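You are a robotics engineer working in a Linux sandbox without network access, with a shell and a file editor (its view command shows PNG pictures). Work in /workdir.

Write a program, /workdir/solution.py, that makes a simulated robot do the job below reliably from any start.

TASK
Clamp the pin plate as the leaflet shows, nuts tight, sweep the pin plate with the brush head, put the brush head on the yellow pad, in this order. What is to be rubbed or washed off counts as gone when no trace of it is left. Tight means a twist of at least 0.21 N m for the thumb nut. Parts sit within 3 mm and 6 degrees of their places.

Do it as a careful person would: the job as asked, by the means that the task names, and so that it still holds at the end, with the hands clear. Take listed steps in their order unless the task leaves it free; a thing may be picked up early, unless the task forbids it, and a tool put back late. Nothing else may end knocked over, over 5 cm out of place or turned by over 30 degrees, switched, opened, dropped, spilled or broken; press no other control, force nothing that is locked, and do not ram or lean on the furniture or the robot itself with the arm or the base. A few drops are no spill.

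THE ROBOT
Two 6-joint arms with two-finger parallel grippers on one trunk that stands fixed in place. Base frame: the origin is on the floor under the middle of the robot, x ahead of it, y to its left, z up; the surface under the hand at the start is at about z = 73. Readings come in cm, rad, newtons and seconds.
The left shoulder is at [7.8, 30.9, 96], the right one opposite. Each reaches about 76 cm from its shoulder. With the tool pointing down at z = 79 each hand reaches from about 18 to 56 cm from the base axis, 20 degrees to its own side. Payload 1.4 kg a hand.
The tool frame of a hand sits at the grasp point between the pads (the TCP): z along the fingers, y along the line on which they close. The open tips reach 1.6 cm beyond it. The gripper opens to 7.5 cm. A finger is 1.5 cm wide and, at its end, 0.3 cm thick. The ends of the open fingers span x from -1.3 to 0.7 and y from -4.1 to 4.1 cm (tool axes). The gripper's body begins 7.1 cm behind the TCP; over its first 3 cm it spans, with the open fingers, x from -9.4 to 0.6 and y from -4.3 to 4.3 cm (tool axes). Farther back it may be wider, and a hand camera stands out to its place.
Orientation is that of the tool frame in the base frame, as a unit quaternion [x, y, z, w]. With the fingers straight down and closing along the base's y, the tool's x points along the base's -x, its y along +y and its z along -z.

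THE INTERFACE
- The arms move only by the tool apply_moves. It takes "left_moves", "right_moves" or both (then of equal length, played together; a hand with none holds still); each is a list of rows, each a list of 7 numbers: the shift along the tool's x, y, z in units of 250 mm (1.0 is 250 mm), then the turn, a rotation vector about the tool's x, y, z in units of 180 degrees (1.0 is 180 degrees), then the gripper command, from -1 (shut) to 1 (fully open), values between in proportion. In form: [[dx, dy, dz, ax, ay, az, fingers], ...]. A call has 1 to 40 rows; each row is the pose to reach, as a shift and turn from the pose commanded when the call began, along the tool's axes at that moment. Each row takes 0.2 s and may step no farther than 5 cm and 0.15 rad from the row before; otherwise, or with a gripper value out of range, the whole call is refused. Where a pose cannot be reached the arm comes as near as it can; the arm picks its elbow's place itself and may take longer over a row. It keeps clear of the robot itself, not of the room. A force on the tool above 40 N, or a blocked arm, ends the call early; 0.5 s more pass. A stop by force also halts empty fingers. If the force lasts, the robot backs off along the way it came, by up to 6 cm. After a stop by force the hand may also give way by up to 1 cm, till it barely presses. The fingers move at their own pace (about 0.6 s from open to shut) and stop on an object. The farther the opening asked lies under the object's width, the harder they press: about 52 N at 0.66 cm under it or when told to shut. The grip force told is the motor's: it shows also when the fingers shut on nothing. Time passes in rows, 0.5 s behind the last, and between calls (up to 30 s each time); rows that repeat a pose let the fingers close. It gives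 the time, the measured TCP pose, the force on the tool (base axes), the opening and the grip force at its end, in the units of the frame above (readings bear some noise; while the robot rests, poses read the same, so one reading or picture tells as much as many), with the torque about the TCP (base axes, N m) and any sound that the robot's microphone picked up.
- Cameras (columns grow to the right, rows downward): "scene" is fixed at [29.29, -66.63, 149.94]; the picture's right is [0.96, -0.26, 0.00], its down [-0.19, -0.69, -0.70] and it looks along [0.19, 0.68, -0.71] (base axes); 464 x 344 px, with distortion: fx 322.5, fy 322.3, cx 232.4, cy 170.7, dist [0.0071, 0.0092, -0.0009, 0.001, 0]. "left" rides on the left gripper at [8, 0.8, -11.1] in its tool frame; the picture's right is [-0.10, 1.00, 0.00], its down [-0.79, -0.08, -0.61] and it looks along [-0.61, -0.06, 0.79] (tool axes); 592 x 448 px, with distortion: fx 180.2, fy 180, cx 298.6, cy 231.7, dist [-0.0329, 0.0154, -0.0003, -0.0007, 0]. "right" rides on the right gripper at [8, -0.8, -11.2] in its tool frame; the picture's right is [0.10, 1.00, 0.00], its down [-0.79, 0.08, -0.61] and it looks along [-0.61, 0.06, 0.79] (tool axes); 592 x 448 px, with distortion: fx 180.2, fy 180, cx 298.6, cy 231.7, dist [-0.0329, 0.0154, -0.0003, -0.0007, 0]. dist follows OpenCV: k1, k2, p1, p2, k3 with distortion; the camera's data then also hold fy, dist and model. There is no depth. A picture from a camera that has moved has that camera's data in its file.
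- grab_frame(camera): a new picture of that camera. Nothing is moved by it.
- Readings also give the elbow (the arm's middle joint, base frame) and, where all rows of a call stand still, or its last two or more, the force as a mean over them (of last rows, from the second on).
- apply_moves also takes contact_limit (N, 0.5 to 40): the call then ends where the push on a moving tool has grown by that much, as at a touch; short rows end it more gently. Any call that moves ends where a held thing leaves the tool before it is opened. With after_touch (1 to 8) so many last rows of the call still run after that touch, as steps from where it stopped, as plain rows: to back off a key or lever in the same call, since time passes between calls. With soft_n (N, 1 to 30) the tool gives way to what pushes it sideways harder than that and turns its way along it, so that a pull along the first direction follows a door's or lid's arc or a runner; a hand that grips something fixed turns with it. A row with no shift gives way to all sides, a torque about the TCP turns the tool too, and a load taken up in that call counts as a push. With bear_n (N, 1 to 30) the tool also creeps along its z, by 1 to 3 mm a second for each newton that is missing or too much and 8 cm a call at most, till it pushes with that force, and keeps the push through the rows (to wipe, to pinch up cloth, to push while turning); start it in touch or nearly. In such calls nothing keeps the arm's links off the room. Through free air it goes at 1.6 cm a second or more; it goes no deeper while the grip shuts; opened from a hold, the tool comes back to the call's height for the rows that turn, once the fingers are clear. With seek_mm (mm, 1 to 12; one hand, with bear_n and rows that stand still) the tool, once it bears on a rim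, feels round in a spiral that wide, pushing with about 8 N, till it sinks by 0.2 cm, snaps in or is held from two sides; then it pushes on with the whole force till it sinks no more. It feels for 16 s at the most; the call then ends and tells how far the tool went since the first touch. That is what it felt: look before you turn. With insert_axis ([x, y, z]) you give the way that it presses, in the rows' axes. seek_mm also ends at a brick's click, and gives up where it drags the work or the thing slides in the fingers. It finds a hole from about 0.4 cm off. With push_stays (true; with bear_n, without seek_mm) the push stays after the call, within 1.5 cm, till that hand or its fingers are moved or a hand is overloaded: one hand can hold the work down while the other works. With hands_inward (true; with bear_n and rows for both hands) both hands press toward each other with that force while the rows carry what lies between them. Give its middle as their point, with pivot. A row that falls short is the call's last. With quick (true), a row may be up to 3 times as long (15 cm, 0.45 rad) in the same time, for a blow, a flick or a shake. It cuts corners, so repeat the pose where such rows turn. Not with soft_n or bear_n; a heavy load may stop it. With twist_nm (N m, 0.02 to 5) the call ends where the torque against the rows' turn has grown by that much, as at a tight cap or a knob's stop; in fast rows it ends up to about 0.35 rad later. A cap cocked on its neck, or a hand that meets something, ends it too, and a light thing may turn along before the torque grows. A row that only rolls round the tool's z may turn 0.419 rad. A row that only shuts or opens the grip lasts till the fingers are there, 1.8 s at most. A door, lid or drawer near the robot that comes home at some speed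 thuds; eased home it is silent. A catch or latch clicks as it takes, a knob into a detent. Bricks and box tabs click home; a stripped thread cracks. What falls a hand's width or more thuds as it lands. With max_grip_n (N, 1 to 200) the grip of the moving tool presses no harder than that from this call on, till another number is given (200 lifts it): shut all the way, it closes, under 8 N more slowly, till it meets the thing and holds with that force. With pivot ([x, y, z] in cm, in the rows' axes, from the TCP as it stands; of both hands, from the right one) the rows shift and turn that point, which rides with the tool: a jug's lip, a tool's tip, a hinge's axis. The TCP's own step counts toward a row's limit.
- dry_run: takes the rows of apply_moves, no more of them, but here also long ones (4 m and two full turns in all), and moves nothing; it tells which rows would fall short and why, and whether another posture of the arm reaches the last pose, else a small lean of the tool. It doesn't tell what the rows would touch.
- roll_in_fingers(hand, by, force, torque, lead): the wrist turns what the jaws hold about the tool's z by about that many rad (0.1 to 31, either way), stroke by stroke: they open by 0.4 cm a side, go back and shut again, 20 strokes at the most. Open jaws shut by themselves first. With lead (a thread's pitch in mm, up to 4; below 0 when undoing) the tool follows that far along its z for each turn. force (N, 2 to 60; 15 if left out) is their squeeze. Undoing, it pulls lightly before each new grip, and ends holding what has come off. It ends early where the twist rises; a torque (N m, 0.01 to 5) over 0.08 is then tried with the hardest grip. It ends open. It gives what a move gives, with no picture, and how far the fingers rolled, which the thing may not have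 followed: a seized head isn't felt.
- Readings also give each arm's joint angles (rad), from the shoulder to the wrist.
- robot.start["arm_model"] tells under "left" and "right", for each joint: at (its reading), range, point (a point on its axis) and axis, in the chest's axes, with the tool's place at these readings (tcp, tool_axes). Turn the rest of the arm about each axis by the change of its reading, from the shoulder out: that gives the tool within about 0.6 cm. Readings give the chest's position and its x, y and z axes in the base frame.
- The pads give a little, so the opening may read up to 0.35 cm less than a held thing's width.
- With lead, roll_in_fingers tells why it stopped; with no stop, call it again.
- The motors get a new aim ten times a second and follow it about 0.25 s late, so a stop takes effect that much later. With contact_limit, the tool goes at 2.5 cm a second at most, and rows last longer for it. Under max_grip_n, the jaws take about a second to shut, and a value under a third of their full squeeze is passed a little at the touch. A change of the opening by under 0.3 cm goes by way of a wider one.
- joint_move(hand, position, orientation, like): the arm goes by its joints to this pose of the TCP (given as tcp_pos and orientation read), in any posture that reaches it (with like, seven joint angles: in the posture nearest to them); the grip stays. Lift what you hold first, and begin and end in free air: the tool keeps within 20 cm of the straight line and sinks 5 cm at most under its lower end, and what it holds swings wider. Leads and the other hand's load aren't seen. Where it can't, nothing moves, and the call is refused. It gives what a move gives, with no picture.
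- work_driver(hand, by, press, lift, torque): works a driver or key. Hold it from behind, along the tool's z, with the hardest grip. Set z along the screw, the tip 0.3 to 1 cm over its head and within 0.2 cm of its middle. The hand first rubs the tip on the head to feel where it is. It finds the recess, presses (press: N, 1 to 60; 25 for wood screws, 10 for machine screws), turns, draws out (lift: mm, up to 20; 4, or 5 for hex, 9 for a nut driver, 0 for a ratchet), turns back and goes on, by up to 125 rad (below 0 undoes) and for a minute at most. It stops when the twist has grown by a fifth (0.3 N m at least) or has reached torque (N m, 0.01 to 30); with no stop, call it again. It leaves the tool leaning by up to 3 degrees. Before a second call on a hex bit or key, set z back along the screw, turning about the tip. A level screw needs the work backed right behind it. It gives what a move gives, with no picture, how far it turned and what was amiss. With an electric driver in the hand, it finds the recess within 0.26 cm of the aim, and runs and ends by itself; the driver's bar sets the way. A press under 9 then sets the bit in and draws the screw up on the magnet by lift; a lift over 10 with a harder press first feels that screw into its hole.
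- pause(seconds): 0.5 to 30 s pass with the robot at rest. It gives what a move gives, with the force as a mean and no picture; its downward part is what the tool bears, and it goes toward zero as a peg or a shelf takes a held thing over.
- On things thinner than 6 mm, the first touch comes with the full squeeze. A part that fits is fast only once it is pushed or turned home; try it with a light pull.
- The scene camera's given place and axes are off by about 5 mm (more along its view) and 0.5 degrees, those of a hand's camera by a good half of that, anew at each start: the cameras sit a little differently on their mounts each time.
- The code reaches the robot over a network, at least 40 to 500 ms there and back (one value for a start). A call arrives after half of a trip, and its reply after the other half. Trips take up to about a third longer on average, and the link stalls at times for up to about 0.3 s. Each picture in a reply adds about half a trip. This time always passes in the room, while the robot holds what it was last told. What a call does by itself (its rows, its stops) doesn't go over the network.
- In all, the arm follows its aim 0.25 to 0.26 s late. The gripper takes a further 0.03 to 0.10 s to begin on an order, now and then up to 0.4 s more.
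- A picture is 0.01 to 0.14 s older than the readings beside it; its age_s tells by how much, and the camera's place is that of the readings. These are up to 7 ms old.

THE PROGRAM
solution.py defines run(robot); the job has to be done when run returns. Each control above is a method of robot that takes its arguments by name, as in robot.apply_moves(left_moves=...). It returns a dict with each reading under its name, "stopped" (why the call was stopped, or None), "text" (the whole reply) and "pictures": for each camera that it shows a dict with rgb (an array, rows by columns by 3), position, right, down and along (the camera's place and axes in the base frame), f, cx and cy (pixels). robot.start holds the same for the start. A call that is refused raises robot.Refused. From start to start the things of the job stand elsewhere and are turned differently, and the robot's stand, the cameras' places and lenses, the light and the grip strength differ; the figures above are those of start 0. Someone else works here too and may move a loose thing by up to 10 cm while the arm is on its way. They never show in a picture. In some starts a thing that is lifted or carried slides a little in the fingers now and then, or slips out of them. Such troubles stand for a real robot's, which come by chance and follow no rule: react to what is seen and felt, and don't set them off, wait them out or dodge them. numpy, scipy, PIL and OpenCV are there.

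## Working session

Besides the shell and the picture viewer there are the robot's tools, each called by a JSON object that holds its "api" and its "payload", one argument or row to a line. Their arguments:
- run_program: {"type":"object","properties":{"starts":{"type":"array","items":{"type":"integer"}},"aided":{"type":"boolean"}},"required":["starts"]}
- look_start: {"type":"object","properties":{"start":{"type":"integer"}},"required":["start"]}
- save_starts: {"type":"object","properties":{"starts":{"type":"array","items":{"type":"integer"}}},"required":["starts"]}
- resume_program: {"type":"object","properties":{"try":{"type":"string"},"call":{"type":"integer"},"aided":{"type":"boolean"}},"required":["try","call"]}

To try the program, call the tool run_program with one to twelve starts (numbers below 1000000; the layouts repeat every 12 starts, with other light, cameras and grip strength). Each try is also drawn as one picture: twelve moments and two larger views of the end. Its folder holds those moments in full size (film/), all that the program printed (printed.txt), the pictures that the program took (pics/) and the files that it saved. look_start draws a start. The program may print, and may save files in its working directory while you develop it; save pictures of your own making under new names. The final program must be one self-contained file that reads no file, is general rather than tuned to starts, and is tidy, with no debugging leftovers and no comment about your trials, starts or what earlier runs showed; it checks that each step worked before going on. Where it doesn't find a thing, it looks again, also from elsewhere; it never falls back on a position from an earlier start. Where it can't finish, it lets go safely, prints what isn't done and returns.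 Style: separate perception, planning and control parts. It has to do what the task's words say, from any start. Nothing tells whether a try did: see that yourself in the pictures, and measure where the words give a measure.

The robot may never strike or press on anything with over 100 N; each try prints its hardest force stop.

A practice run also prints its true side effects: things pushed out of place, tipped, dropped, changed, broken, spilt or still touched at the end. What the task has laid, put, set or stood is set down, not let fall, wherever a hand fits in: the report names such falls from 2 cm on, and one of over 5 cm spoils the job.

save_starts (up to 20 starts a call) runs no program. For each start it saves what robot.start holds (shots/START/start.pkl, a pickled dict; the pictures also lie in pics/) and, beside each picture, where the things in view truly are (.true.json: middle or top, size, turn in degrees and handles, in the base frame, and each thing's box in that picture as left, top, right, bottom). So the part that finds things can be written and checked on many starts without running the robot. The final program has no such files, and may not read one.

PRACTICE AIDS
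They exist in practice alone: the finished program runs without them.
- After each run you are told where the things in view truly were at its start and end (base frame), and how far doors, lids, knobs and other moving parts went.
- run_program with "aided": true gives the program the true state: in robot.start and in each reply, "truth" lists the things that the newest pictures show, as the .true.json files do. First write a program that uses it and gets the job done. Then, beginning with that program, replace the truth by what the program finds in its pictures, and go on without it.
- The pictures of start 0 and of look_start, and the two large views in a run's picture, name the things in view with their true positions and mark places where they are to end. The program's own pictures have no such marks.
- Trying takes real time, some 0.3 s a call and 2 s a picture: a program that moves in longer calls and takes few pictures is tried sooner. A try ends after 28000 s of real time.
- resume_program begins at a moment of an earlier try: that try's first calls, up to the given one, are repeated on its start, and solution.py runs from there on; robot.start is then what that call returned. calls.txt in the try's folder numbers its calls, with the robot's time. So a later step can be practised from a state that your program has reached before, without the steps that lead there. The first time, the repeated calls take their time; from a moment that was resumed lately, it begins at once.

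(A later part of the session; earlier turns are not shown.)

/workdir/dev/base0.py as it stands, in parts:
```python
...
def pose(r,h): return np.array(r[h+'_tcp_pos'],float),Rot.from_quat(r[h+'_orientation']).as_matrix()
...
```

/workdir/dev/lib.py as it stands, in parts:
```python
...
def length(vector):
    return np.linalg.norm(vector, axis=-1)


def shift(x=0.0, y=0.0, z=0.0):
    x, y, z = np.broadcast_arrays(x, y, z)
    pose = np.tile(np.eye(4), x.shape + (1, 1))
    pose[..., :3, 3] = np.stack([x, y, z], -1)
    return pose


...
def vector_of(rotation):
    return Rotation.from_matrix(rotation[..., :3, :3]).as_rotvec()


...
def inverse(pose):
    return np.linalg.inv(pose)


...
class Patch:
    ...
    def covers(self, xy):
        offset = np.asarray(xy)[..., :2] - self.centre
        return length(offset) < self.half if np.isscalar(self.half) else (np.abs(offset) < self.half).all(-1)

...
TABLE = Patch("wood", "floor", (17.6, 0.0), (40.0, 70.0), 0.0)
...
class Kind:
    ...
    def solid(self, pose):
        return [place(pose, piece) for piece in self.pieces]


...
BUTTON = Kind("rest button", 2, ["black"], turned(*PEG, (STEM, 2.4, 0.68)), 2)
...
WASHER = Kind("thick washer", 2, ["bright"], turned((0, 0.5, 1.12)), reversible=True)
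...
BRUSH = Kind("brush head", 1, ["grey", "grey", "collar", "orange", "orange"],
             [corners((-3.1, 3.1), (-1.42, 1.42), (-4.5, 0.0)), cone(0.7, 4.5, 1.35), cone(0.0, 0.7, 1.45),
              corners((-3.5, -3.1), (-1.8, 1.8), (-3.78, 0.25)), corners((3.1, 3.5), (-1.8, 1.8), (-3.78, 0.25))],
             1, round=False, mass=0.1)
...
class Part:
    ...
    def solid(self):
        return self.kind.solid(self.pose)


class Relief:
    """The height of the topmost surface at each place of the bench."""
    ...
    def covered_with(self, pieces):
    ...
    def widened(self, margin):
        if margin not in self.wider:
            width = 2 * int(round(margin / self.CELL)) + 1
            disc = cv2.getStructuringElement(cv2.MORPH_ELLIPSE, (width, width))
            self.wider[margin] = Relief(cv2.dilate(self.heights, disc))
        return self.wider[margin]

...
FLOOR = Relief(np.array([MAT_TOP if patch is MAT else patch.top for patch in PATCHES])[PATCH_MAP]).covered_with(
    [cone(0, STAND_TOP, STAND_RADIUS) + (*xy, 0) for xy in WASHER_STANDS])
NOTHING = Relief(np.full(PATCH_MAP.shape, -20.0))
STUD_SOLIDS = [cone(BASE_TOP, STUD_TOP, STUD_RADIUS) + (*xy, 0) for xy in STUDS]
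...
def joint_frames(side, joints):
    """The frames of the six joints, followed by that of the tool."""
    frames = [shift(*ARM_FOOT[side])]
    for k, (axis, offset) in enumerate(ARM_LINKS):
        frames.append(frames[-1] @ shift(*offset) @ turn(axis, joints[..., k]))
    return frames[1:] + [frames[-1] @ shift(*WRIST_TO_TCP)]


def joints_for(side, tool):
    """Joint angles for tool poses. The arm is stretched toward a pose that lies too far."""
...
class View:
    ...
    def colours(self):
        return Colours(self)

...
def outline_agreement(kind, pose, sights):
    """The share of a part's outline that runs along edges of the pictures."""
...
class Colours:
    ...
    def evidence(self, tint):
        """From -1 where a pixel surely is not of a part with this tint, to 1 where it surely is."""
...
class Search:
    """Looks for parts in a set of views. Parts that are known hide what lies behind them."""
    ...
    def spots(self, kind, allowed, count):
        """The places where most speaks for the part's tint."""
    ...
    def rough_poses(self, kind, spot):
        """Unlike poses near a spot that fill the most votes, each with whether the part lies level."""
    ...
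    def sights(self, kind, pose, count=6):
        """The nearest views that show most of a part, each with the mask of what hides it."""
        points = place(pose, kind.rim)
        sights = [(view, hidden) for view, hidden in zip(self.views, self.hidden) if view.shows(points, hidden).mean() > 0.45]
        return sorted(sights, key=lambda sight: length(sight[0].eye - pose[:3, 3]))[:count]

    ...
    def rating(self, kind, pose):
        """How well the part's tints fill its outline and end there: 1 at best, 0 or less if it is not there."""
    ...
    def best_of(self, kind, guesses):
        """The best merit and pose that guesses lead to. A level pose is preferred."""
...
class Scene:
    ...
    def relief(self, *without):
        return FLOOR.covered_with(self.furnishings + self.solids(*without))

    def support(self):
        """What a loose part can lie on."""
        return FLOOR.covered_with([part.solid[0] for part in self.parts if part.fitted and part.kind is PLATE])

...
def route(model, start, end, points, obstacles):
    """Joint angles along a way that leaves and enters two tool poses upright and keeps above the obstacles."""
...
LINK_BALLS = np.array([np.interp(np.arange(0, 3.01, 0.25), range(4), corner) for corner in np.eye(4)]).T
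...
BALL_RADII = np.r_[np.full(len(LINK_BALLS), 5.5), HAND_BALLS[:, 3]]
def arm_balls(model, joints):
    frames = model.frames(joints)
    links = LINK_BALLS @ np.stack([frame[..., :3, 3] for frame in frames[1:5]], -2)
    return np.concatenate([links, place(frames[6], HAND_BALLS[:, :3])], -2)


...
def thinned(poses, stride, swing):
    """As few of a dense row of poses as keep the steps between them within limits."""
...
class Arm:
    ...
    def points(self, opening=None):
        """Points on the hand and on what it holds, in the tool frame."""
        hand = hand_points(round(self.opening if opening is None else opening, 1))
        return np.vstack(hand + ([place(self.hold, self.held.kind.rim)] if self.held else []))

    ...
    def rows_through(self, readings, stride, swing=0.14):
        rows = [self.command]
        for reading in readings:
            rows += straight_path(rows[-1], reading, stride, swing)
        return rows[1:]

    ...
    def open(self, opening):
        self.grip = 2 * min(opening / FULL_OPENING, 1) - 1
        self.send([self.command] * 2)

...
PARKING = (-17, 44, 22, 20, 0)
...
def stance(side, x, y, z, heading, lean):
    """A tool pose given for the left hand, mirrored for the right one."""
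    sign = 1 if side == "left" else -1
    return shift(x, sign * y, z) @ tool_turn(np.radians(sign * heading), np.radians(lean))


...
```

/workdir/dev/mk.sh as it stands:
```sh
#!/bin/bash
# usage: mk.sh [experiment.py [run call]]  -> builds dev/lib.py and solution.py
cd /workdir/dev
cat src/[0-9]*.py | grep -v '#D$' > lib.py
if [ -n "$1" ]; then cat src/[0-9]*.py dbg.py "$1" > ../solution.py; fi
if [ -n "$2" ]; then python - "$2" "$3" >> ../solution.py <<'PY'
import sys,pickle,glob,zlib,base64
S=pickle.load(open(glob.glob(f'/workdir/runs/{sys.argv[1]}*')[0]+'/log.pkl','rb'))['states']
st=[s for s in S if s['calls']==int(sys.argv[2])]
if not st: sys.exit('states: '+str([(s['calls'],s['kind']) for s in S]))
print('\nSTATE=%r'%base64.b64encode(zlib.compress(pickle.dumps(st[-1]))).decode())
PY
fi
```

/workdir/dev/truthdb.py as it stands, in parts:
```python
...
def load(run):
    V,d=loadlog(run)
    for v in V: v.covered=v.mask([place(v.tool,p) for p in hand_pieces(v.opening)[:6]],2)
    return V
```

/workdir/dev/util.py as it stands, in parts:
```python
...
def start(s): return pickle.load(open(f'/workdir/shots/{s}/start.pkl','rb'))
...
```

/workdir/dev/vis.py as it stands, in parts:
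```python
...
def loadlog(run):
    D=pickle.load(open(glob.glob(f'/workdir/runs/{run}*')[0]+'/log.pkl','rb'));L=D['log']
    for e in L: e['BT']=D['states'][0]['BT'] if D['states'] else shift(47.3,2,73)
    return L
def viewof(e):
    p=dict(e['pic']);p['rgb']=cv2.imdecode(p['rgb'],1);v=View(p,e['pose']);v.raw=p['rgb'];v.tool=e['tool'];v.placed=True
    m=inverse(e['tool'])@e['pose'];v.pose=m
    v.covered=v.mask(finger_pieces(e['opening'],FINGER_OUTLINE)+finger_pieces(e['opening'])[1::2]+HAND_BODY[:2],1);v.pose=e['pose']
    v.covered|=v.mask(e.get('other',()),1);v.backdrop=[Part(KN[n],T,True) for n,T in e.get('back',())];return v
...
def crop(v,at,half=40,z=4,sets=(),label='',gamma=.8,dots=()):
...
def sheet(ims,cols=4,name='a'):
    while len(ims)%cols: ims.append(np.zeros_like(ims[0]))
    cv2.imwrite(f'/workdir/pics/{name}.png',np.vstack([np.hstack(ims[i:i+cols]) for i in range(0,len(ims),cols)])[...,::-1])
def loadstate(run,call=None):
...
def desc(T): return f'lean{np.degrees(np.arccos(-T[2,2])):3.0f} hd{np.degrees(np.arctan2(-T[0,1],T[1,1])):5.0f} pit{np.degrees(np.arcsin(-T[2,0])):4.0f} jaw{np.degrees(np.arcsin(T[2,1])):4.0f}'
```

View /workdir/pics/a.png

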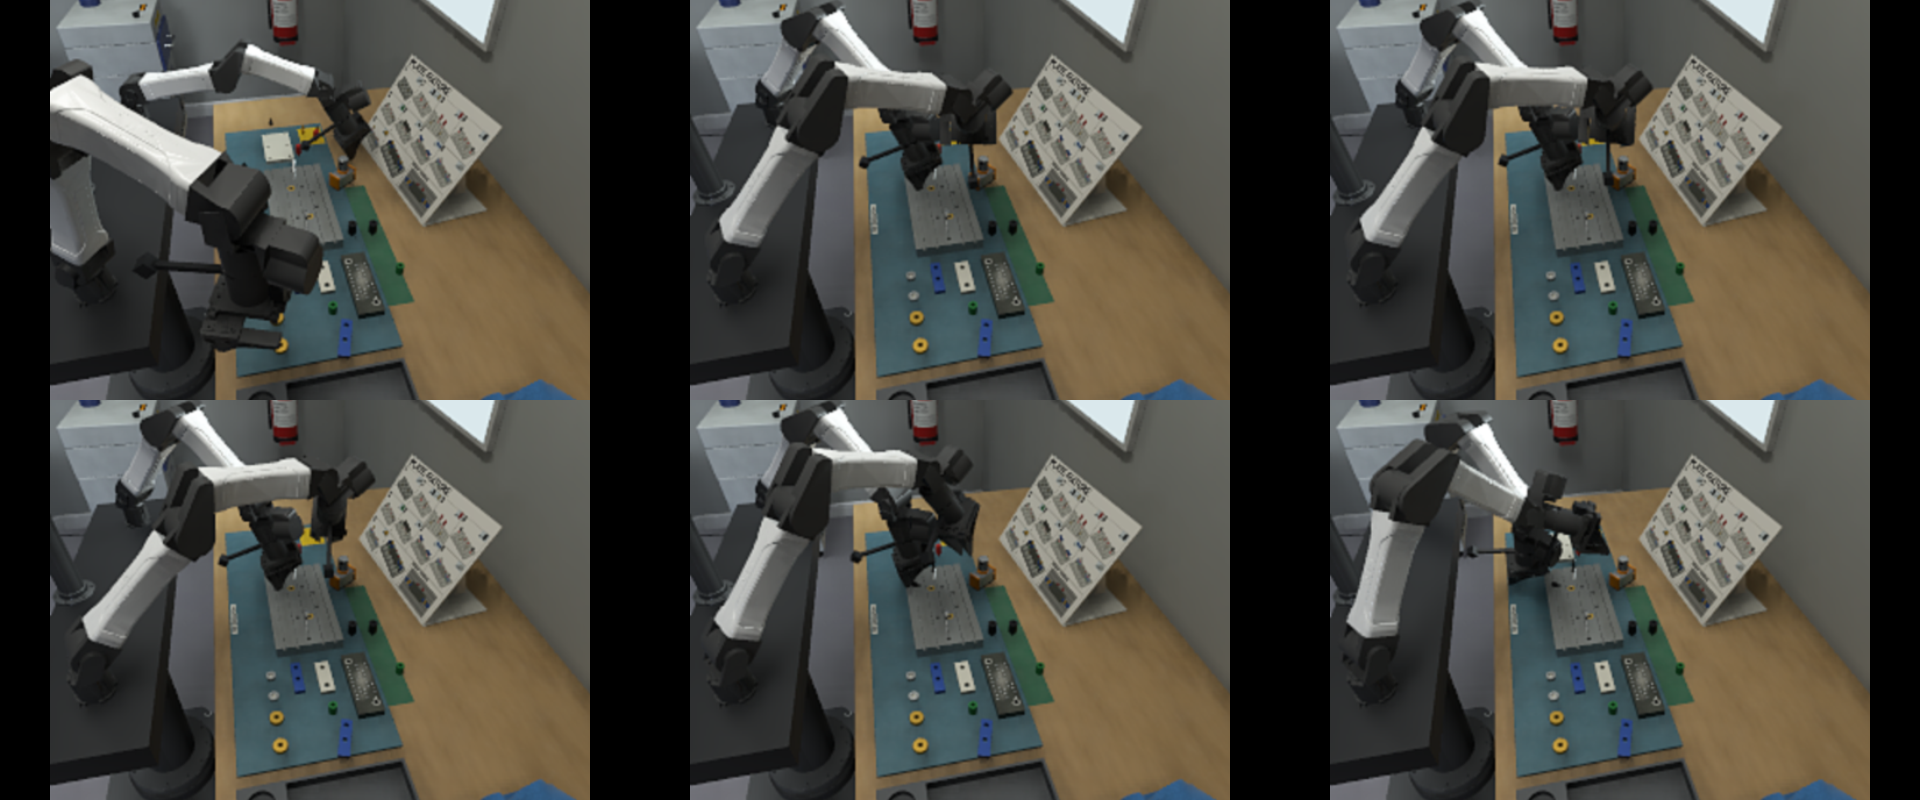

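```bash
cd /workdir/dev; cat > t.py <<'E'
from vis import *
L=loadlog('026_start39')
for i in range(22,32):
    e=L[i];print(i,e['calls'],e['side'],e['tool'][:3,3],desc(e['tool']),joints_for(e['side'],e['reading']),len(e['other']))
S=pickle.load(open('/workdir/runs/026_start39/log.pkl','rb'))['states']
for s in S[:5]: print(s['calls'],[(a['parked'],a['command'][:3,3].round(1)) for a in s['arms']])
sheet([viewof(L[i]).raw for i in (23,25,26,27)],2)
E
OMP_NUM_THREADS=1 python t.py; head -c 600 /workdir/runs/026_start39/calls.txt
```

```text
22 44 left [-5.86  6.01  7.07] lean 30 hd   -0 pit  30 jaw  -0 [-0.73  0.61  1.8   0.29 -0.32 -0.6 ] 8
23 45 right [ 7.35  1.1  20.25] lean 55 hd   80 pit  55 jaw   0 [ 0.36  0.76  1.16  0.58 -0.8  -0.78] 8
24 50 left [-5.28  5.94  6.09] lean 20 hd   -0 pit  20 jaw  -0 [-0.68  0.72  1.6   0.5  -0.21 -0.58] 8
25 51 right [ 7.33  1.08 20.23] lean 55 hd   80 pit  55 jaw   0 [ 0.36  0.76  1.16  0.58 -0.8  -0.78] 8
26 54 right [ 7.3   0.97 20.29] lean 54 hd   80 pit  54 jaw   1 [ 0.35  0.76  1.15  0.6  -0.79 -0.79] 0
27 57 right [ 7.26  1.01 20.44] lean 54 hd   80 pit  54 jaw   1 [ 0.36  0.78  1.11  0.64 -0.79 -0.79] 0
28 60 right [ 6.6   1.16 20.02] lean 50 hd   78 pit  50 jaw   5 [ 0.38  0.8   1.04  0.73 -0.73 -0.74] 0
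29 63 right [ 6.95  1.4  20.29] lean 49 hd   77 pit  48 jaw   4 [ 0.38  0.83  0.97  0.79 -0.71 -0.74] 0
30 66 right [ 6.89  1.3  20.26] lean 48 hd   77 pit  48 jaw   5 [ 0.38  0.84  0.95  0.81 -0.7  -0.74] 0
31 69 right [ 7.09  1.46 20.79] lean 47 hd   77 pit  46 jaw   5 [ 0.39  0.88  0.84  0.9  -0.69 -0.74] 0
0 [(False, array([ 29. ,  41.6, 100.5])), (False, array([ 22.2, -49.9, 103.4]))]
51 [(False, array([42.1,  2.3, 79.6])), (False, array([54.8, -1.4, 93.6]))]
55 [(True, array([42.1,  2.4, 79.6])), (False, array([54.6, -1.7, 93.7]))]
58 [(True, array([42.1,  2.4, 79.6])), (False, array([54. , -1.4, 93.4]))]
61 [(True, array([42.1,  2.4, 79.6])), (False, array([54. , -1.5, 93.3]))]
1 2.8 s apply_moves
2 5.9 s apply_moves
3 6.0 s grab_frame
4 8.5 s apply_moves
5 8.6 s grab_frame
6 11.5 s apply_moves
7 11.6 s grab_frame
8 15.0 s apply_moves
9 15.1 s grab_frame
10 17.9 s apply_moves
11 18.0 s grab_frame
12 21.5 s apply_moves
13 21.6 s grab_frame
14 24.2 s apply_moves
15 24.3 s grab_frame
16 28.5 s apply_moves
17 30.8 s apply_moves
18 30.9 s grab_frame
19 33.3 s apply_moves
20 33.5 s grab_frame
21 36.3 s apply_moves
22 36.4 s grab_frame
23 39.8 s apply_moves
24 39.9 s grab_frame
25 42.7 s apply_moves
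26 42.8 s grab_frame
27 46.2 s apply_moves
28 46.3 s grab_frame
29 48.9 s a
```

View /workdir/pics/a.png

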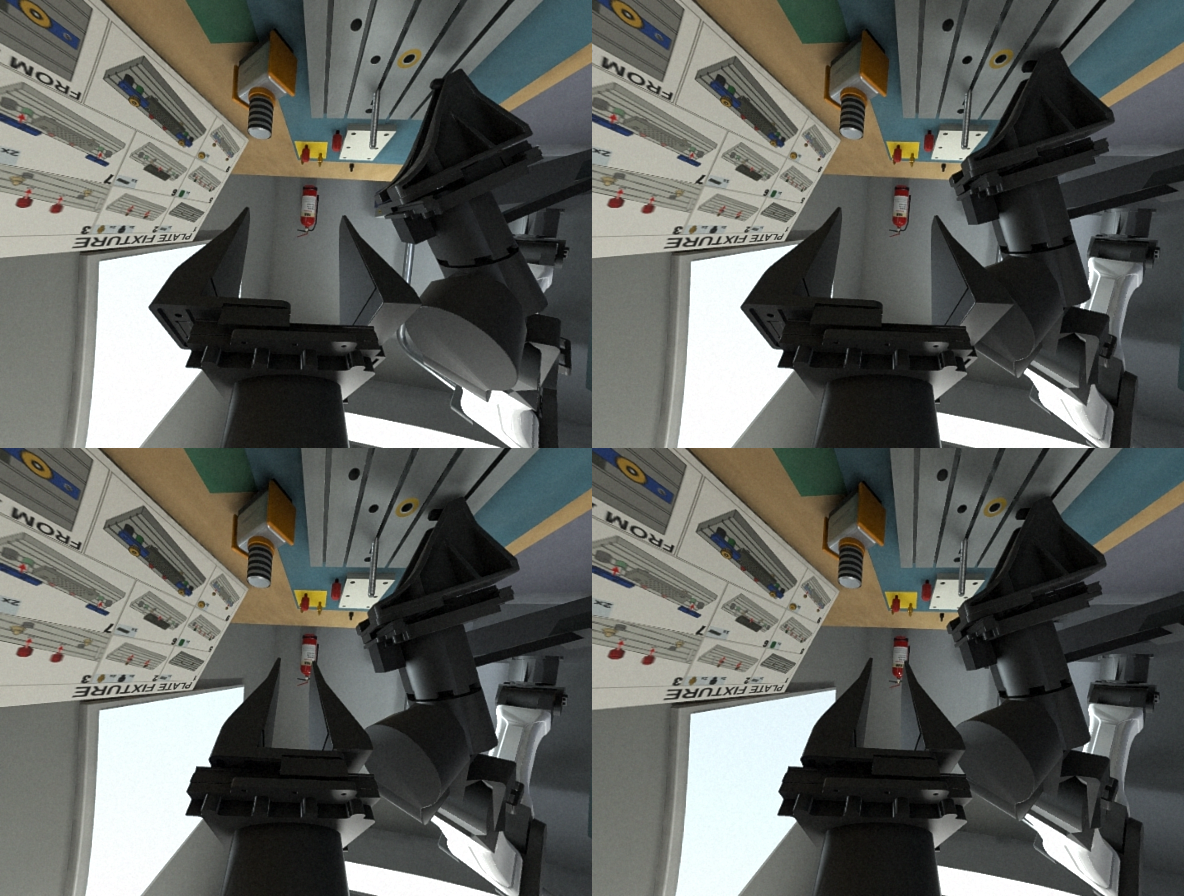

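```bash
cd /workdir/dev; cat > e1.py <<'E'
def prepare(job):
    H=job.hands;l,r=H.arms
    R=l.robot.r
    print(l.robot.start['text'][:1500])
    legs=route(l.model,l.tool,stance('left',*PARKING),l.points(),H.scene.relief())
    readings=[]
    for joints,stride in zip(legs,(2.,3.5,2.)): readings+=thinned(joint_frames('left',joints)[6],stride,.13)
    rows=l.rows_through(readings,4.)
    steps=inverse(l.command)@np.array(rows)
    rows=np.c_[steps[:,:3,3]/25,vector_of(steps)/np.pi,np.full(len(steps),l.grip)]
    print(np.array(readings)[:,:3,3])
    d=R.dry_run(left_moves=rows.tolist());print(d.keys(),d['text'])
    for name,v in dict(up=(0,0,3),back=(-3,0,0),left=(0,3,0),fwd=(3,0,0),right=(0,-3,0)).items():
        for a in (l,r):
            s=a.command[:3,:3].T@v/25
            print(a.side,name,R.dry_run(**{a.side+'_moves':[[*s,0,0,0,a.grip]]})['text'][:300])
    d=R.apply_moves(left_moves=rows.tolist());print(d['text'],d['stopped'])
    print(l.robot.start.keys())
    raise KeyboardInterrupt
E
./mk.sh e1.py 026_start39 51
```

```text
(no output)
```

{"api": "resume_program", "payload": {
  "try": "026_start39",
  "call": 51,
  "aided": true
}}

```text
start 39: the program ran to its end; ended at 112 s after 13 calls; force stops 0; side effects: none; picture: runs/027_start39/film.png
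truly, at the start (base frame, cm): locating pin middle [54.0, 32.9, 75.6], turned 38.0 degrees; locating pin middle [58.5, 31.7, 75.6], turned -172.0 degrees; rest button middle [44.3, 42.4, 74.2], turned -36.0 degrees; rest button middle [66.3, 17.7, 73.7], turned -81.0 degrees; stop pin middle [50.7, 21.3, 75.7], turned -61.0 degrees; stop pin middle [57.4, 28.2, 75.7], turned -147.0 degrees; pin plate middle [56.5, -29.8, 74.7], turned -90.0 degrees; heel post middle [58.3, -14.6, 76.3], turned 126.0 degrees; buffer sleeve middle [49.0, -35.0, 75.1], turned -90.0 degrees; strap clamp middle [43.1, -25.4, 74.4], turned 90.0 degrees; thick washer middle [37.4, -24.0, 74.8], turned -90.0 degrees; heel post middle [63.5, -14.6, 75.5], turned 64.0 degrees; buffer sleeve middle [66.2, -27.2, 74.3], turned -147.0 degrees; strap clamp middle [50.0, -41.7, 74.4], turned 72.0 degrees; thick washer middle [37.4, -29.5, 74.8], turned -90.0 degrees; thumb nut middle [37.4, -35.0, 74.6], turned -90.0 degrees
truly, at the end (base frame, cm): locating pin middle [54.0, 32.9, 75.6], turned 38.0 degrees; locating pin middle [58.5, 31.7, 75.6], turned -173.0 degrees; rest button middle [44.3, 42.4, 74.2], turned -36.0 degrees; rest button middle [42.5, 2.9, 77.5], turned -90.0 degrees; stop pin middle [50.7, 21.3, 75.7], turned -61.0 degrees; stop pin middle [57.4, 28.2, 75.7], turned -147.0 degrees; pin plate middle [56.5, -29.8, 74.7], turned -90.0 degrees; heel post middle [58.3, -14.6, 76.3], turned 126.0 degrees; buffer sleeve middle [49.0, -35.0, 75.1], turned -90.0 degrees; strap clamp middle [43.1, -25.4, 74.4], turned 90.0 degrees; thick washer middle [37.4, -24.0, 74.8], turned -90.0 degrees; heel post middle [63.5, -14.6, 75.5], turned 64.0 degrees; buffer sleeve middle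 [66.2, -27.2, 74.3], turned -147.0 degrees; strap clamp middle [50.0, -41.7, 74.4], turned 72.0 degrees; thick washer middle [37.4, -29.5, 74.8], turned -90.0 degrees; thumb nut middle [37.4, -35.0, 74.6], turned -90.0 degrees
no clear posture reaches the last pose from here)
left left every row is in reach
right left right hand would fall short: row 1 (row 1: the arm would meet the other arm; short by 3.0 cm and 0.0 rad; no clear posture reaches the last pose from here; it does with the tool turned by [0.192, 0.07, 0.157] rad about the base axes)
left fwd left hand would fall short: row 1 (row 1: the arm would meet the other arm; short by 3.0 cm and 0.0 rad; no clear posture reaches the last pose from here; it does with the tool turned by [-0.244, 0.017, -0.105] rad about the base axes)
right fwd every row is in reach
left right left hand would fall short: row 1 (row 1: the arm would meet the other arm; short by 3.0 cm and 0.0 rad; no clear posture reaches the last pose from here; it does with the tool turned by [-0.244, 0.017, -0.105] rad about the base axes)
right right every row is in reach
time: 111.5
left_tcp_pos: [42.22, 2.25, 79.41]
left_orientation: [0.029, 0.981, -0.011, 0.189]
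left_force: [-0.6, -0.7, -0.3]
left_moment: [-0.03, -0.03, 0.02]
left_opening: 2.44
left_finger_force: 0.1
left_joint angles: [0.677, 0.721, 0.0, 1.6, 0.497, 1.778, 0.583]
left_elbow: [21.08, 17.8, 115.8]
left hand out of reach, approached as far as the arm can: row 1 (row 1: the arm would meet the other arm; short by 1.7 cm and 0.0 rad)
right_tcp_pos: [54.66, -1.6, 93.59]
right_orientation: [-0.575, 0.67, 0.298, 0.362]
right_force: [-0.2, -0.6, -0.6]
right_moment: [0.01, 0.0, 0.0]
right_opening: 7.49
right_finger_force: 0.0
right_joint angles: [0.354, 0.759, 0.0, 1.155, 0.585, 0.775, -0.785]
right_elbow: [24.89, -23.01, 115.08]
left joints allow a turn about the tool's z of: [0.175, -1.396]
chest position: [-0.0, -0.0, 95.99]
chest axes: [[1.0, 0.0, 0.0], [0.0, 1.0, 0.0], [0.0, 0.0, 1.0]] None
dict_keys(['stopped', 'text', 'time', 'left_tcp_pos', 'left_orientation', 'left_force', 'left_mean force', 'left_moment', 'left_opening', 'left_finger_force', 'left_joint angles', 'left_elbow', 'right_tcp_pos', 'right_orientation', 'right_force', 'right_mean force', 'right_moment', 'right_opening', 'right_finger_force', 'right_joint angles', 'right_elbow', 'chest position', 'chest axes', 'truth', 'pictures'])
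    ~~~~~~~~~^^^^^^^
  File "solution.py", line 2540, in run
    job = Job(robot)
  File "solution.py", line 2621, in Job
    if 'prepare' in globals(): prepare(job)
                               ~~~~~~~^^^^^
  File "solution.py", line 2645, in prepare
    raise KeyboardInterrupt
KeyboardInterrupt
```

```bash
cd /workdir/dev; grep -v '^left_\|^right_\|^chest' ../runs/027_start39/printed.txt | cut -c1-420 | head -42; cat > t.py <<'E'
from vis import *
sc,ms,steps=loadstate('026_start39',51)
jl=np.array([-0.677,.721,1.6,.497,-.207,-.583]);jr=np.array([.354,.759,1.155,.585,-.796,-.785])
for s,j in (('left',jl),('right',jr)): print(s,np.array([f[:3,3] for f in joint_frames(s,j)]).round(1).tolist())
b=[arm_balls(m,j[None])[0] for m,j in zip(ms,(jl,jr))]
d=length(b[0][:,None]-b[1])-BALL_RADII[:,None]-BALL_RADII
i,j=np.unravel_index(d.argmin(),d.shape);print(d.min(),i,j,len(LINK_BALLS),b[0][i],b[1][j])
print(d.min(1).round(1),d.min(0).round(1))
E
python t.py
```

```text
time: 109.3
[[42.19  2.28 81.34]
 [42.19  2.29 82.31]
 [43.01  4.9  83.84]
 [43.64  7.53 84.76]
 [44.08 10.16 85.68]
 [44.32 12.78 86.59]
 [44.36 16.21 86.59]
 [44.08 19.56 86.57]
 [43.48 22.8  86.62]
 [42.58 25.88 87.75]
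 [41.41 28.78 88.86]
 [40.   31.48 89.95]
 [38.36 33.95 91.  ]
 [36.54 36.18 92.02]
 [34.55 38.14 93.  ]
 [32.44 39.83 93.95]
 [30.24 41.23 94.87]
 [30.24 41.23 94.87]]
dict_keys(['stopped', 'text', 'left hand would fall short', 'truth', 'pictures']) left hand would fall short: row 1, 2, 3, 4, 5, 6 (row 1: the arm would meet the other arm; short by 1.8 cm and 0.0 rad; another posture of the arm reaches the last pose)
left up left hand would fall short: row 1 (row 1: the arm would meet the other arm; short by 3.1 cm and 0.0 rad; no clear posture reaches the last pose from here; it does with the tool turned by [-0.244, 0.017, -0.105] rad about the base axes)
right up every row is in reach
left back every row is in reach
right back right hand would fall short: row 1 (row 1: the arm would meet the other arm; short by 3.0 cm and 0.0 rad; no clear posture reaches the last pose from here)
left left every row is in reach
right left right hand would fall short: row 1 (row 1: the arm would meet the other arm; short by 3.0 cm and 0.0 rad; no clear posture reaches the last pose from here; it does with the tool turned by [0.192, 0.07, 0.157] rad about the base axes)
left fwd left hand would fall short: row 1 (row 1: the arm would meet the other arm; short by 3.0 cm and 0.0 rad; no clear posture reaches the last pose from here; it does with the tool turned by [-0.244, 0.017, -0.105] rad about the base axes)
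right fwd every row is in reach
left right left hand would fall short: row 1 (row 1: the arm would meet the other arm; short by 3.0 cm and 0.0 rad; no clear posture reaches the last pose from here; it does with the tool turned by [-0.244, 0.017, -0.105] rad about the base axes)
right right every row is in reach
time: 111.5
left hand out of reach, approached as far as the arm can: row 1 (row 1: the arm would meet the other arm; short by 1.7 cm and 0.0 rad)
left joints allow a turn about the tool's z of: [0.175, -1.396]
dict_keys(['stopped', 'text', 'time', 'left_tcp_pos', 'left_orientation', 'left_force', 'left_mean force', 'left_moment', 'left_opening', 'left_finger_force', 'left_joint angles', 'left_elbow', 'right_tcp_pos', 'right_orientation', 'right_force', 'right_mean force', 'right_moment', 'right_opening', 'right_finger_force', 'right_joint angles', 'right_elbow', 'chest position', 'chest axes', 'truth', 'pictures'])
    ~~~~~~~~~^^^^^^^
  File "solution.py", line 2540, in run
    job = Job(robot)
  File "solution.py", line 2621, in Job
    if 'prepare' in globals(): prepare(job)
                               ~~~~~~~^^^^^
  File "solution.py", line 2645, in prepare
    raise KeyboardInterrupt
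left [[6.0, 30.0, 96.0], [7.6, 28.7, 96.0], [21.1, 17.8, 115.8], [38.3, 4.0, 103.5], [40.1, 2.6, 96.5], [40.1, 2.6, 96.5], [42.2, 2.2, 79.4]]
right [[6.0, -30.0, 96.0], [7.9, -29.3, 96.0], [24.9, -23.0, 115.2], [48.5, -14.3, 112.6], [52.6, -12.8, 106.6], [52.6, -12.8, 106.6], [54.7, -1.7, 93.7]]
1.74115998749105 18 16 13 [-1.5   3.39 16.1 ] [ 5.24  1.67 20.71]
[45.1 40.8 36.5 32.7 28.8 23.6 17.5 11.6  6.   5.6  5.   4.4  3.9  4.4 16.8 13.2 13.5 12.4  1.7  4.   6.6  8.1  8.9  7.5] [30.5 28.5 26.5 23.6 21.7 17.6 14.3 12.4 12.  11.7 11.4 11.3 11.2 10.8 10.3 11.3  1.7  5.6 10.   5.4  8.8  5.6  3.4  6.9]
```

```bash
cd /workdir/dev; head -8 ../runs/026_start42/notes.txt | cut -c1-200; cat > t.py <<'E'
from vis import *
sc,ms,steps=loadstate('026_start42',67)
for p in sc.parts: print(p.kind.name,p.pose[:3,3],p.pose[:3,2],p.fitted)
print(sc.furnishings[0][[0,3]],sc.furnishings[1][[0,-1]])
L=loadlog('026_start42')
ims=[]
for i in (9,10,11,12):
    v=viewof(L[i]);ims.append(crop(v,(10,36,2),60,3,[sum([p.solid for p in sc.parts if length(p.pose[:2,3]-(10,36))<15],[])],label=str(i)))
sheet(ims,4)
E
OMP_NUM_THREADS=1 python t.py
```

```text
  30 p15  found rest button 0.77 at [ 20.6 -56.    0.7] tilt 90
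  30 p15  !surveyed {'brush head': 1}
  30 p15  == t=58 real=766 rest button left 2.5 [-14.7  43.    1.2] lean  5 hd   25 pit  -5 jaw  -0 -> [1.5 5.8 3.7] lean  5 hd -135 pit  -5 jaw   0 
  32 p16  refit rest button merit 1.57 mm [-0.  -0.1  0. ] deg [-0.  0. -0.] at [-14.7  43.    1.2] tilt 0 | err mm [-0.2 -0.3 -0. ] true tilt 0
  33 p16     settle [ 0.6 -0.   1.2]
  34 p16     settle [0.3 0.4 1.2]
  35 p17  refit rest button merit 1.51 mm [-0.1 -0.  -0. ] deg [-0.  0. -0.] at [-14.7  43.    1.2] tilt 0 | err mm [-0.3 -0.3 -0. ] true tilt 0
  35 p17  at grasp mm [0.5 0.1 1. ] deg [-0.2 -0.1 -0.2]
pin plate [  9.2  -26.81   1.71] [0.01 0.   1.  ] False
strap clamp [  3.47 -41.75   1.41] [0. 0. 1.] False
strap clamp [ -4.18 -22.38   1.4 ] [ 0. -0.  1.] False
stop pin [ 5.87 22.39  2.75] [0. 0. 1.] False
stop pin [17.22 27.05  0.92] [ 1.   -0.02  0.  ] False
buffer sleeve [ 17.66 -17.62   1.3 ] [-0. -0.  1.] False
buffer sleeve [ 17.19 -12.32   1.3 ] [-0. -0.  1.] False
heel post [ 11.77 -12.8    3.3 ] [0. 0. 1.] False
heel post [ 18.9  -23.08   2.49] [0. 0. 1.] False
thumb nut [ -9.91 -32.     1.6 ] [0. 0. 1.] False
thumb nut [  2.14 -30.38   1.6 ] [-0. -0.  1.] False
locating pin [-2.31 39.41  2.6 ] [ 0. -0.  1.] False
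locating pin [ 7.91 47.47  1.8 ] [-0. -0.  1.] False
rest button [1.5  5.8  3.75] [0. 0. 1.] True
thick washer [ -9.9  -21.02   1.85] [-0.  0.  1.] False
thick washer [ -9.9  -26.5    1.85] [-0.  0.  1.] False
[[ 24.33 -14.62   0.  ]
 [ 41.11  28.99   0.  ]] [[-18.05 -69.55   0.  ]
 [ 15.55 -44.95   3.  ]]
```

View /workdir/pics/a.png

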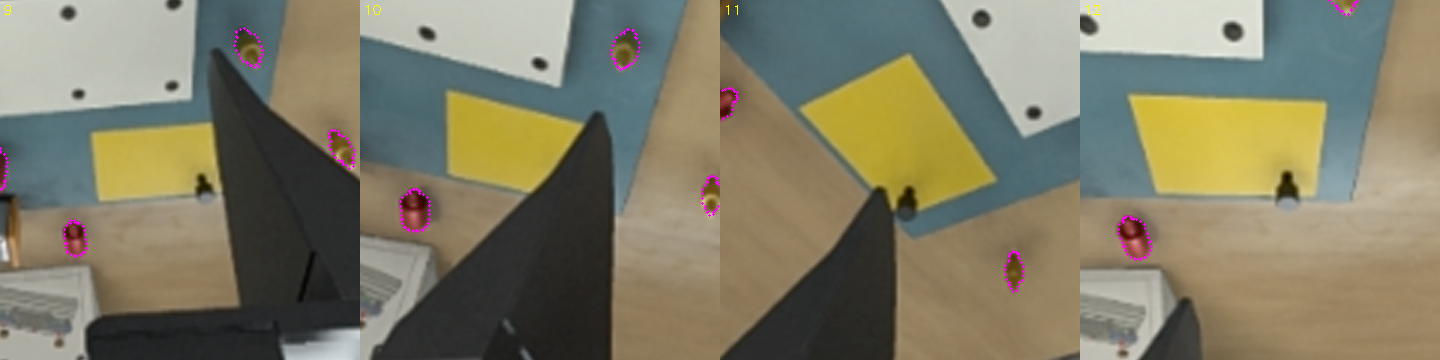

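```bash
cd /workdir/dev; cat > t.py <<'E'
from vis import *
sc,ms,steps=loadstate('026_start42',67)
L=loadlog('026_start42');V=[viewof(e) for e in L[:16]]
region = TABLE.covers(Relief.PLACES) & (Relief.PLACES[..., 0] < 32) & (np.abs(Relief.PLACES[..., 1]) < 60)
region &= NOTHING.covered_with(sc.furnishings).widened(0.6).heights < -1
S=Search(V,FLOOR,FLOOR.covered_with(sc.furnishings+STUD_SOLIDS),[p for p in sc.parts if p.kind not in (BUTTON,WASHER)])
for kind in (BUTTON,BRUSH):
    allowed = region & (Relief(S.clutter.heights - S.support.heights).widened(0.5).heights < 0.1)
    for spot in S.spots(kind,allowed,8):
        m,p=S.best_of(kind,S.rough_poses(kind,spot))
        print(kind.name,spot,round(m,2),None if p is None else (p[:3,3],p[:3,2],round(S.rating(kind,p),2)))
T=shift(10.7,37.6,2.0);print(S.rating(BUTTON,T),outline_agreement(BUTTON,T,S.sights(BUTTON,T)),S.best_of(BUTTON,[(T,True)]))
print([ (t['centre'],t['tilt']) for e in L[:16] for t in e['truth'] if t['name']=='brush head'][:1])
ims=[crop(V[i],(20.6,-56,.7),30,5,label=str(i)) for i in (3,5)]+[crop(V[i],(16,15,3),60,2.5,label=str(i)) for i in ()]
for i in (12,13):
    v=V[i];ims.append(crop(v,(10.7,37.6,2),15,10,[BUTTON.solid(T)]));r=v.raw
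    v.raw=np.dstack([(v.colours.evidence('black')+1)*127]*3);ims.append(crop(v,(10.7,37.6,2),15,10,gamma=1));v.raw=r
sheet(ims,3)
E
OMP_NUM_THREADS=1 python t.py
```

```text
rest button [-14.75  42.88] 1.47 (array([-14.71,  42.97,   1.2 ]), array([-0.,  0.,  1.]), np.float64(0.74))
rest button [11.12 21.88] 0.54 (array([11.11, 21.22,  1.48]), array([ 0.38,  0.92, -0.  ]), np.float64(0.35))
rest button [ 21.25 -56.5 ] 0.79 (array([ 18.98, -56.45,   0.68]), array([ 0.98, -0.19,  0.  ]), np.float64(0.4))
rest button [10.38 17.38] 0.44 (array([10.98, 19.82,  1.48]), array([ 0.22, -0.98, -0.  ]), np.float64(0.25))
rest button [10.75 20.38] 0.56 (array([11.1 , 21.12,  1.48]), array([ 0.42,  0.91, -0.  ]), np.float64(0.36))
rest button [ 31.38 -54.62] 0.69 (array([ 33.28, -55.34,   0.68]), array([ 0.99, -0.11,  0.  ]), np.float64(0.41))
rest button [ 16.75 -56.5 ] 0.69 (array([ 15.19, -56.63,   0.68]), array([-1.  , -0.03, -0.  ]), np.float64(0.29))
rest button [10.75 18.88] 0.55 (array([11.09, 21.36,  1.48]), array([ 0.39,  0.92, -0.  ]), np.float64(0.35))
brush head [10.75 16.25] 1.29 (array([12.22, 19.57,  5.31]), array([-0.  ,  0.01,  1.  ]), np.float64(0.75))
brush head [11.88 23.  ] 1.29 (array([12.22, 19.57,  5.31]), array([-0.  ,  0.01,  1.  ]), np.float64(0.75))
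0.13787970018500498 0.6631357997374444 (np.float64(0.849644526944023), array([[ 1.  , -0.  , -0.  , 10.65],
       [ 0.  ,  1.  ,  0.  , 37.63],
       [ 0.  , -0.  ,  1.  ,  2.  ],
       [ 0.  ,  0.  ,  0.  ,  1.  ]]))
[([59.5, 16.6, 78.3], 0)]
```

View /workdir/pics/a.png

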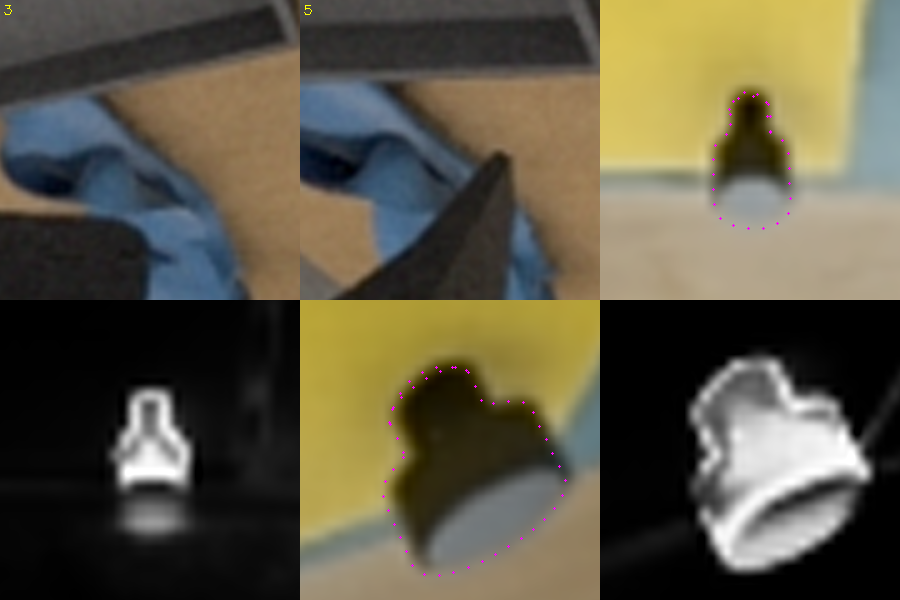

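```bash
cd /workdir/runs; awk '$1>=210 && $1<=275' 026_start36/notes.txt | grep -v 'settle' | cut -c1-190 | sed 's/  */ /g'; echo; awk '$1>=223 && $1<=262' 026_start38/notes.txt | grep 'in hand\|lowered\|rocked\|==' | cut -c1-190| sed 's/  */ /g'
```

```text
 210 p69 sits buffer sleeve rating 0.46 agreement 0.61 mm [ 0.4 0.4 -0. ] deg [ 0.1 -0. 0. ] at [ 0. -10.2 5.1] tilt 0 | err mm [-1. -1. 0.] true tilt 0
 210 p69 == t=429 real=715 buffer sleeve right 2.5 [ 7. -39.6 2.1] lean 30 hd -5 pit 30 jaw -0 -> [ 0. 10.2 5.1] lean 30 hd 60 pit 30 jaw -0 
 213 p70 refit buffer sleeve merit 1.35 mm [-0. 0.3 -0.1] deg [ 0. -0. 0.] at [ 7. -39.5 2.1] tilt 0 | err mm [ 0.5 -0.4 0. ] true tilt 0
 217 p71 refit buffer sleeve merit 1.22 mm [-0.1 -0.4 -0. ] deg [0. 0. 0.] at [ 6.9 -39.6 2.1] tilt 0 | err mm [ 0.4 -0.7 -0. ] true tilt 0
 217 p71 at grasp mm [ 0.3 0.7 -0.2] deg [ 0. 0.4 -0.2]
 218 p71 shut 1.61 1.76
 220 p71 watch 6081 171 [-17. 28. 15.]
 220 p71 watch 5663 171 [-17. 28. 26.]
 223 p73 in hand 2 [0.49, 0.5] mm [ 0.2 -0.1 -1.5] deg [-0. 8.6 0. ] at [ 0.1 10.1 12.6] tilt 171 | err mm [-0.2 -0.4 1. ] true tilt 1
 227 p73 lowered left 6.46 True [0.0, -1.3, 2.7] mm [-0.2 -0.1 64.6] deg [-0.3 0.1 -0.1]
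 230 p75 in hand 2 [0.51, 0.5] mm [-0.1 -0.1 -0. ] deg [ 0. 1.5 -0. ] at [ 0.1 10.2 12.4] tilt 178 | err mm [ 0.1 -0.4 0.3] true tilt 8
 233 p75 lowered left 6.45 True [-1.9, -1.6, -0.8] mm [-0.1 0.8 64.5] deg [-0.5 -0. -0.1]
 236 p77 in hand 2 [0.46, 0.61] mm [-0.3 0.1 0.1] deg [-0. 0.7 0. ] at [ 0. 10.4 12.5] tilt 179 | err mm [ 0.3 -0.2 1.2] true tilt 10
 239 p77 lowered left 6.09 True [-1.3, 0.4, -0.5] mm [ 0.2 -0. 60.9] deg [-0.3 0.2 -0.2]
 242 p79 in hand 2 [0.53, 0.56] mm [ 0.1 -0.1 0. ] deg [-0. 0.7 0. ] at [-0.1 10. 12.7] tilt 179 | err mm [ 0.2 -0.5 0.4] true tilt 11
 246 p79 lowered left 6.63 True [1.4, 0.6, 2.2] mm [-0.2 -0.4 66.3] deg [-0.1 0.2 -0.1]
 249 p81 in hand 2 [0.5, 0.47] mm [-0. -0.1 -0. ] deg [-0.1 1.5 0.1] at [ 0.2 10.5 12.5] tilt 178 | err mm [ 0.4 -0.7 1. ] true tilt 11
 251 p81 lowered left 6.47 True [-2.2, -1.2, -0.1] mm [ 0.4 -0.8 64.7] deg [-0.1 -0. -0.4]
 254 p83 in hand 2 [0.61, 0.15] mm [0.1 0. 0.1] deg [-0.1 0.4 0.1] at [-0.1 10.3 12.5] tilt 180 | err mm [ 0.4 -0.7 -0.6] true tilt 13
 256 p83 lowered left 6.52 True [0.5, 1.7, 2.2] mm [-0.2 0.3 65.2] deg [-0.1 0.2 -0.3]
 259 p85 in hand 2 [0.54, 0.55] mm [-0.1 0.1 0.2] deg [-0.1 -0.4 0.1] at [ 0.1 10.2 12.4] tilt 179 | err mm [ 1. -0.7 0.4] true tilt 13
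 262 p85 lowered left 5.25 True [-1.7, -1.5, -1.1] mm [ 1.2 1.9 52.5] deg [ 0.5 0.2 -0.2]
 263 p85 rocked left 4.98 True [-1.9, -1.4, -1.2] mm [ 0.2 3.4 49.8] deg [ 0.4 -0. -0.1]
 264 p85 rocked left 4.98 True [0.2, 1.3, 4.5] mm [ 0.5 2.3 49.8] deg [ 1.7 -1.9 0.1]
 267 p87 in hand 2 [0.56, 0.58] mm [ 0. -0. 0.] deg [-0.1 -0.2 0.1] at [-0.4 9.7 12.7] tilt 180 | err mm [ 0.2 -1.2 0.3] true tilt 13
 270 p87 lowered left 6.80 True [0.0, -0.9, 0.2] mm [ 2. 1.6 68. ] deg [ 0.5 -0.7 -0.1]
 271 p87 SETBACK the buffer sleeve does not go into its place

 223 p71 == t=519 real=1513 buffer sleeve right 2.3 [ 18. -18.3 1.3] lean 30 hd 16 pit 30 jaw 0 -> [ 0. 10.2 5.1] lean 30 hd 60 pit 30 jaw -0 
 235 p75 in hand 2 [0.41, 0.27] mm [ 3.1 -0.1 -0.6] deg [-0. 1.2 0. ] at [-0.3 9.7 12.3] tilt 178 | err mm [-0.6 -2.2 0.5] true tilt 2
 238 p75 lowered left 6.42 True [-1.2, -0.5, 1.4] mm [ 0.1 0.1 64.2] deg [-0.4 0.1 0. ]
 241 p77 in hand 2 [0.36, 0.24] mm [-0.1 -0. -0.3] deg [-0. 0.4 0. ] at [ 0.1 10.2 12.8] tilt 179 | err mm [-0.4 -2. 0.4] true tilt 0
 246 p77 lowered left 6.23 True [1.1, 1.2, 0.6] mm [-1.4 -1.9 62.3] deg [-0.9 0.5 -0.1]
 249 p79 in hand 2 [0.31, 0.46] mm [-0.8 0. 0.8] deg [-0.2 -0.9 0.1] at [ 0.1 10.3 12.5] tilt 179 | err mm [ 0.2 -1.6 0.6] true tilt 1
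 254 p79 lowered left 6.52 True [-0.5, 0.0, 0.8] mm [-0.3 0.3 65.2] deg [-0.3 0.5 0. ]
 257 p81 in hand 2 [0.26, 0.45] mm [ 0.1 0.1 -0.7] deg [-0.1 -0.7 0.1] at [ 0.1 10.5 12.6] tilt 179 | err mm [-0.8 -0.3 0.7] true tilt 0
 262 p81 lowered left 0.07 True [0.7, 0.1, -0.1] mm [-1.5 -1. 0.7] deg [-0.5 1. -0.1]
```

```bash
cd /workdir/runs; awk '$1>=368 && $1<=396' 026_start40/notes.txt | cut -c1-190 | sed 's/  */ /g'; echo; awk '$1>=419 && $1<=447' 026_start44/notes.txt  | cut -c1-190| sed 's/  */ /g'
```

```text
 368 p121 sits thumb nut rating 0.80 agreement 0.42 mm [-0.2 0.5 -0. ] deg [0.1 0.1 0. ] at [ 0. -10.2 10. ] tilt 0 | err mm [0. 0. 0.3] true tilt 0
 368 p121 == t=909 real=2152 thumb nut right 0.8 [ 13.1 -14.3 1.6] lean 30 hd 24 pit 30 jaw -0 -> [ 0. 10.2 10. ] lean 30 hd 45 pit 30 jaw 0 
 371 p122 refit thumb nut merit 1.18 mm [ 0.4 -0.1 -0. ] deg [-0. 0.1 0. ] at [ 13.2 -14.3 1.6] tilt 0 | err mm [-0.3 -0.2 -0. ] true tilt 0
 372 p122 settle [ 0.9 -1.5 1.2]
 373 p122 settle [ 1.1 -0. 1.1]
 374 p123 refit thumb nut merit 1.13 mm [ 0.7 0.3 -0. ] deg [ 0. 0. -0.] at [ 13.2 -14.3 1.6] tilt 0 | err mm [ 0.4 0.2 -0. ] true tilt 0
 374 p123 at grasp mm [ 0.7 -0.6 1.3] deg [ 0.1 -0.2 -0.4]
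 375 p123 shut 2.75 2.86
 377 p123 watch 10520 152 [-18. 28. 15.]
 380 p125 in hand 2 [0.41, 0.22] mm [-0.8 0.1 -0.8] deg [ -0.1 -24.6 0. ] at [-0.3 10.3 11.8] tilt 24 | err mm [0.9 0.5 1.2] true tilt 1
 381 p125 settle [-59.1 -62. -22. ]
 382 p125 settle [-59.7 -62.6 -19.5]
 383 p125 settle [-59. -61.7 -19.3]
 384 p125 settle [-58.9 -61.4 -18. ]
 385 p125 lowered left -2.08 False [0.2, -0.7, 0.2] mm [-56.2 -58.8 -20.8] deg [ 0.1 -0.2 -0.2]
 389 p127 sits thumb nut rating -0.73 agreement 0.20 mm [ 1.2 -0.8 0. ] deg [-0.1 -0.2 0. ] at [ 0. 10.2 10. ] tilt 0
 396 p130 sits thumb nut rating -0.76 agreement 0.15 mm [0.7 0.1 0. ] deg [-0.1 -0.2 0. ] at [ 0. 10.2 10. ] tilt 0
 396 p130 !sought ['thumb nut'] [ 0. 10.2 10. ] {}
 396 p130 found thumb nut 1.30 False at [-6.2 3.7 4.6] tilt 0 | err mm [-0.2 -0.8 -0. ] true tilt 0
 396 p130 SETBACK the thumb nut is not in its place
 396 p130 == t=971 real=2246 thumb nut left 0.1 [-6.2 3.7 4.6] lean 10 hd 2 pit 10 jaw 0 -> [ 0. 10.2 10. ] lean 10 hd -15 pit 10 jaw 0 

 419 p138 sits thumb nut rating 0.76 agreement 0.45 mm [-0.2 0.5 -0. ] deg [ 0.1 -0.2 0. ] at [ 0. -10.2 10. ] tilt 0 | err mm [0. 0. 0.3] true tilt 0
 419 p138 == t=995 real=2318 thumb nut right 0.2 [ 7.8 -40.5 1.6] lean 15 hd -23 pit 15 jaw 0 -> [ 0. 10.2 10. ] lean 15 hd 45 pit 15 jaw 0 
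 422 p139 refit thumb nut merit 1.25 mm [0.4 0.2 0. ] deg [ 0. -0. 0.] at [ 7.9 -40.5 1.6] tilt 0 | err mm [-0.2 0.2 0. ] true tilt 0
 423 p139 settle [ 0.4 -0.6 2.6]
 424 p139 settle [-0.6 0.3 -0.2]
 425 p140 refit thumb nut merit 1.22 mm [0.3 0. 0. ] deg [-0. -0. -0.] at [ 7.9 -40.5 1.6] tilt 0 | err mm [0. 0.2 0. ] true tilt 0
 425 p140 at grasp mm [-1.1 -0.2 -0.1] deg [0. 0. 0.3]
 426 p140 shut 2.76 2.86
 428 p140 watch 10706 165 [-11. 28. 22.]
 431 p142 in hand 2 [0.5, 0.19] mm [-0.8 -0. 3.5] deg [ 0.1 -12.8 -0. ] at [-0.1 10.4 11.5] tilt 12
 432 p142 settle [-12.5 -9.7 -9.8]
 433 p142 settle [-31.4 -23.9 -5.8]
 434 p142 settle [-26.6 -21.6 -9.5]
 435 p142 settle [-26.4 -20.5 -9.1]
 436 p142 lowered left -1.01 False [-0.5, -0.5, -0.3] mm [-17.3 -13.2 -10.1] deg [ 1.1 -0.9 0.2]
 440 p144 sits thumb nut rating -0.86 agreement 0.15 mm [0.1 0.2 0. ] deg [0. 0. 0.] at [ 0. 10.2 10. ] tilt 0
 447 p147 sits thumb nut rating -0.95 agreement 0.13 mm [ 0.3 -0.7 -0. ] deg [-0. -0. 0.] at [ 0. 10.2 10. ] tilt 0
 447 p147 !sought ['thumb nut'] [ 0. 10.2 10. ] {}
 447 p147 found thumb nut 1.17 False at [-1.8 11.7 4.6] tilt 0
 447 p147 SETBACK the thumb nut is not in its place
 447 p147 == t=1063 real=2444 NO PLAN
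 447 p147 SETBACK no thumb nut was found that a hand can take
```

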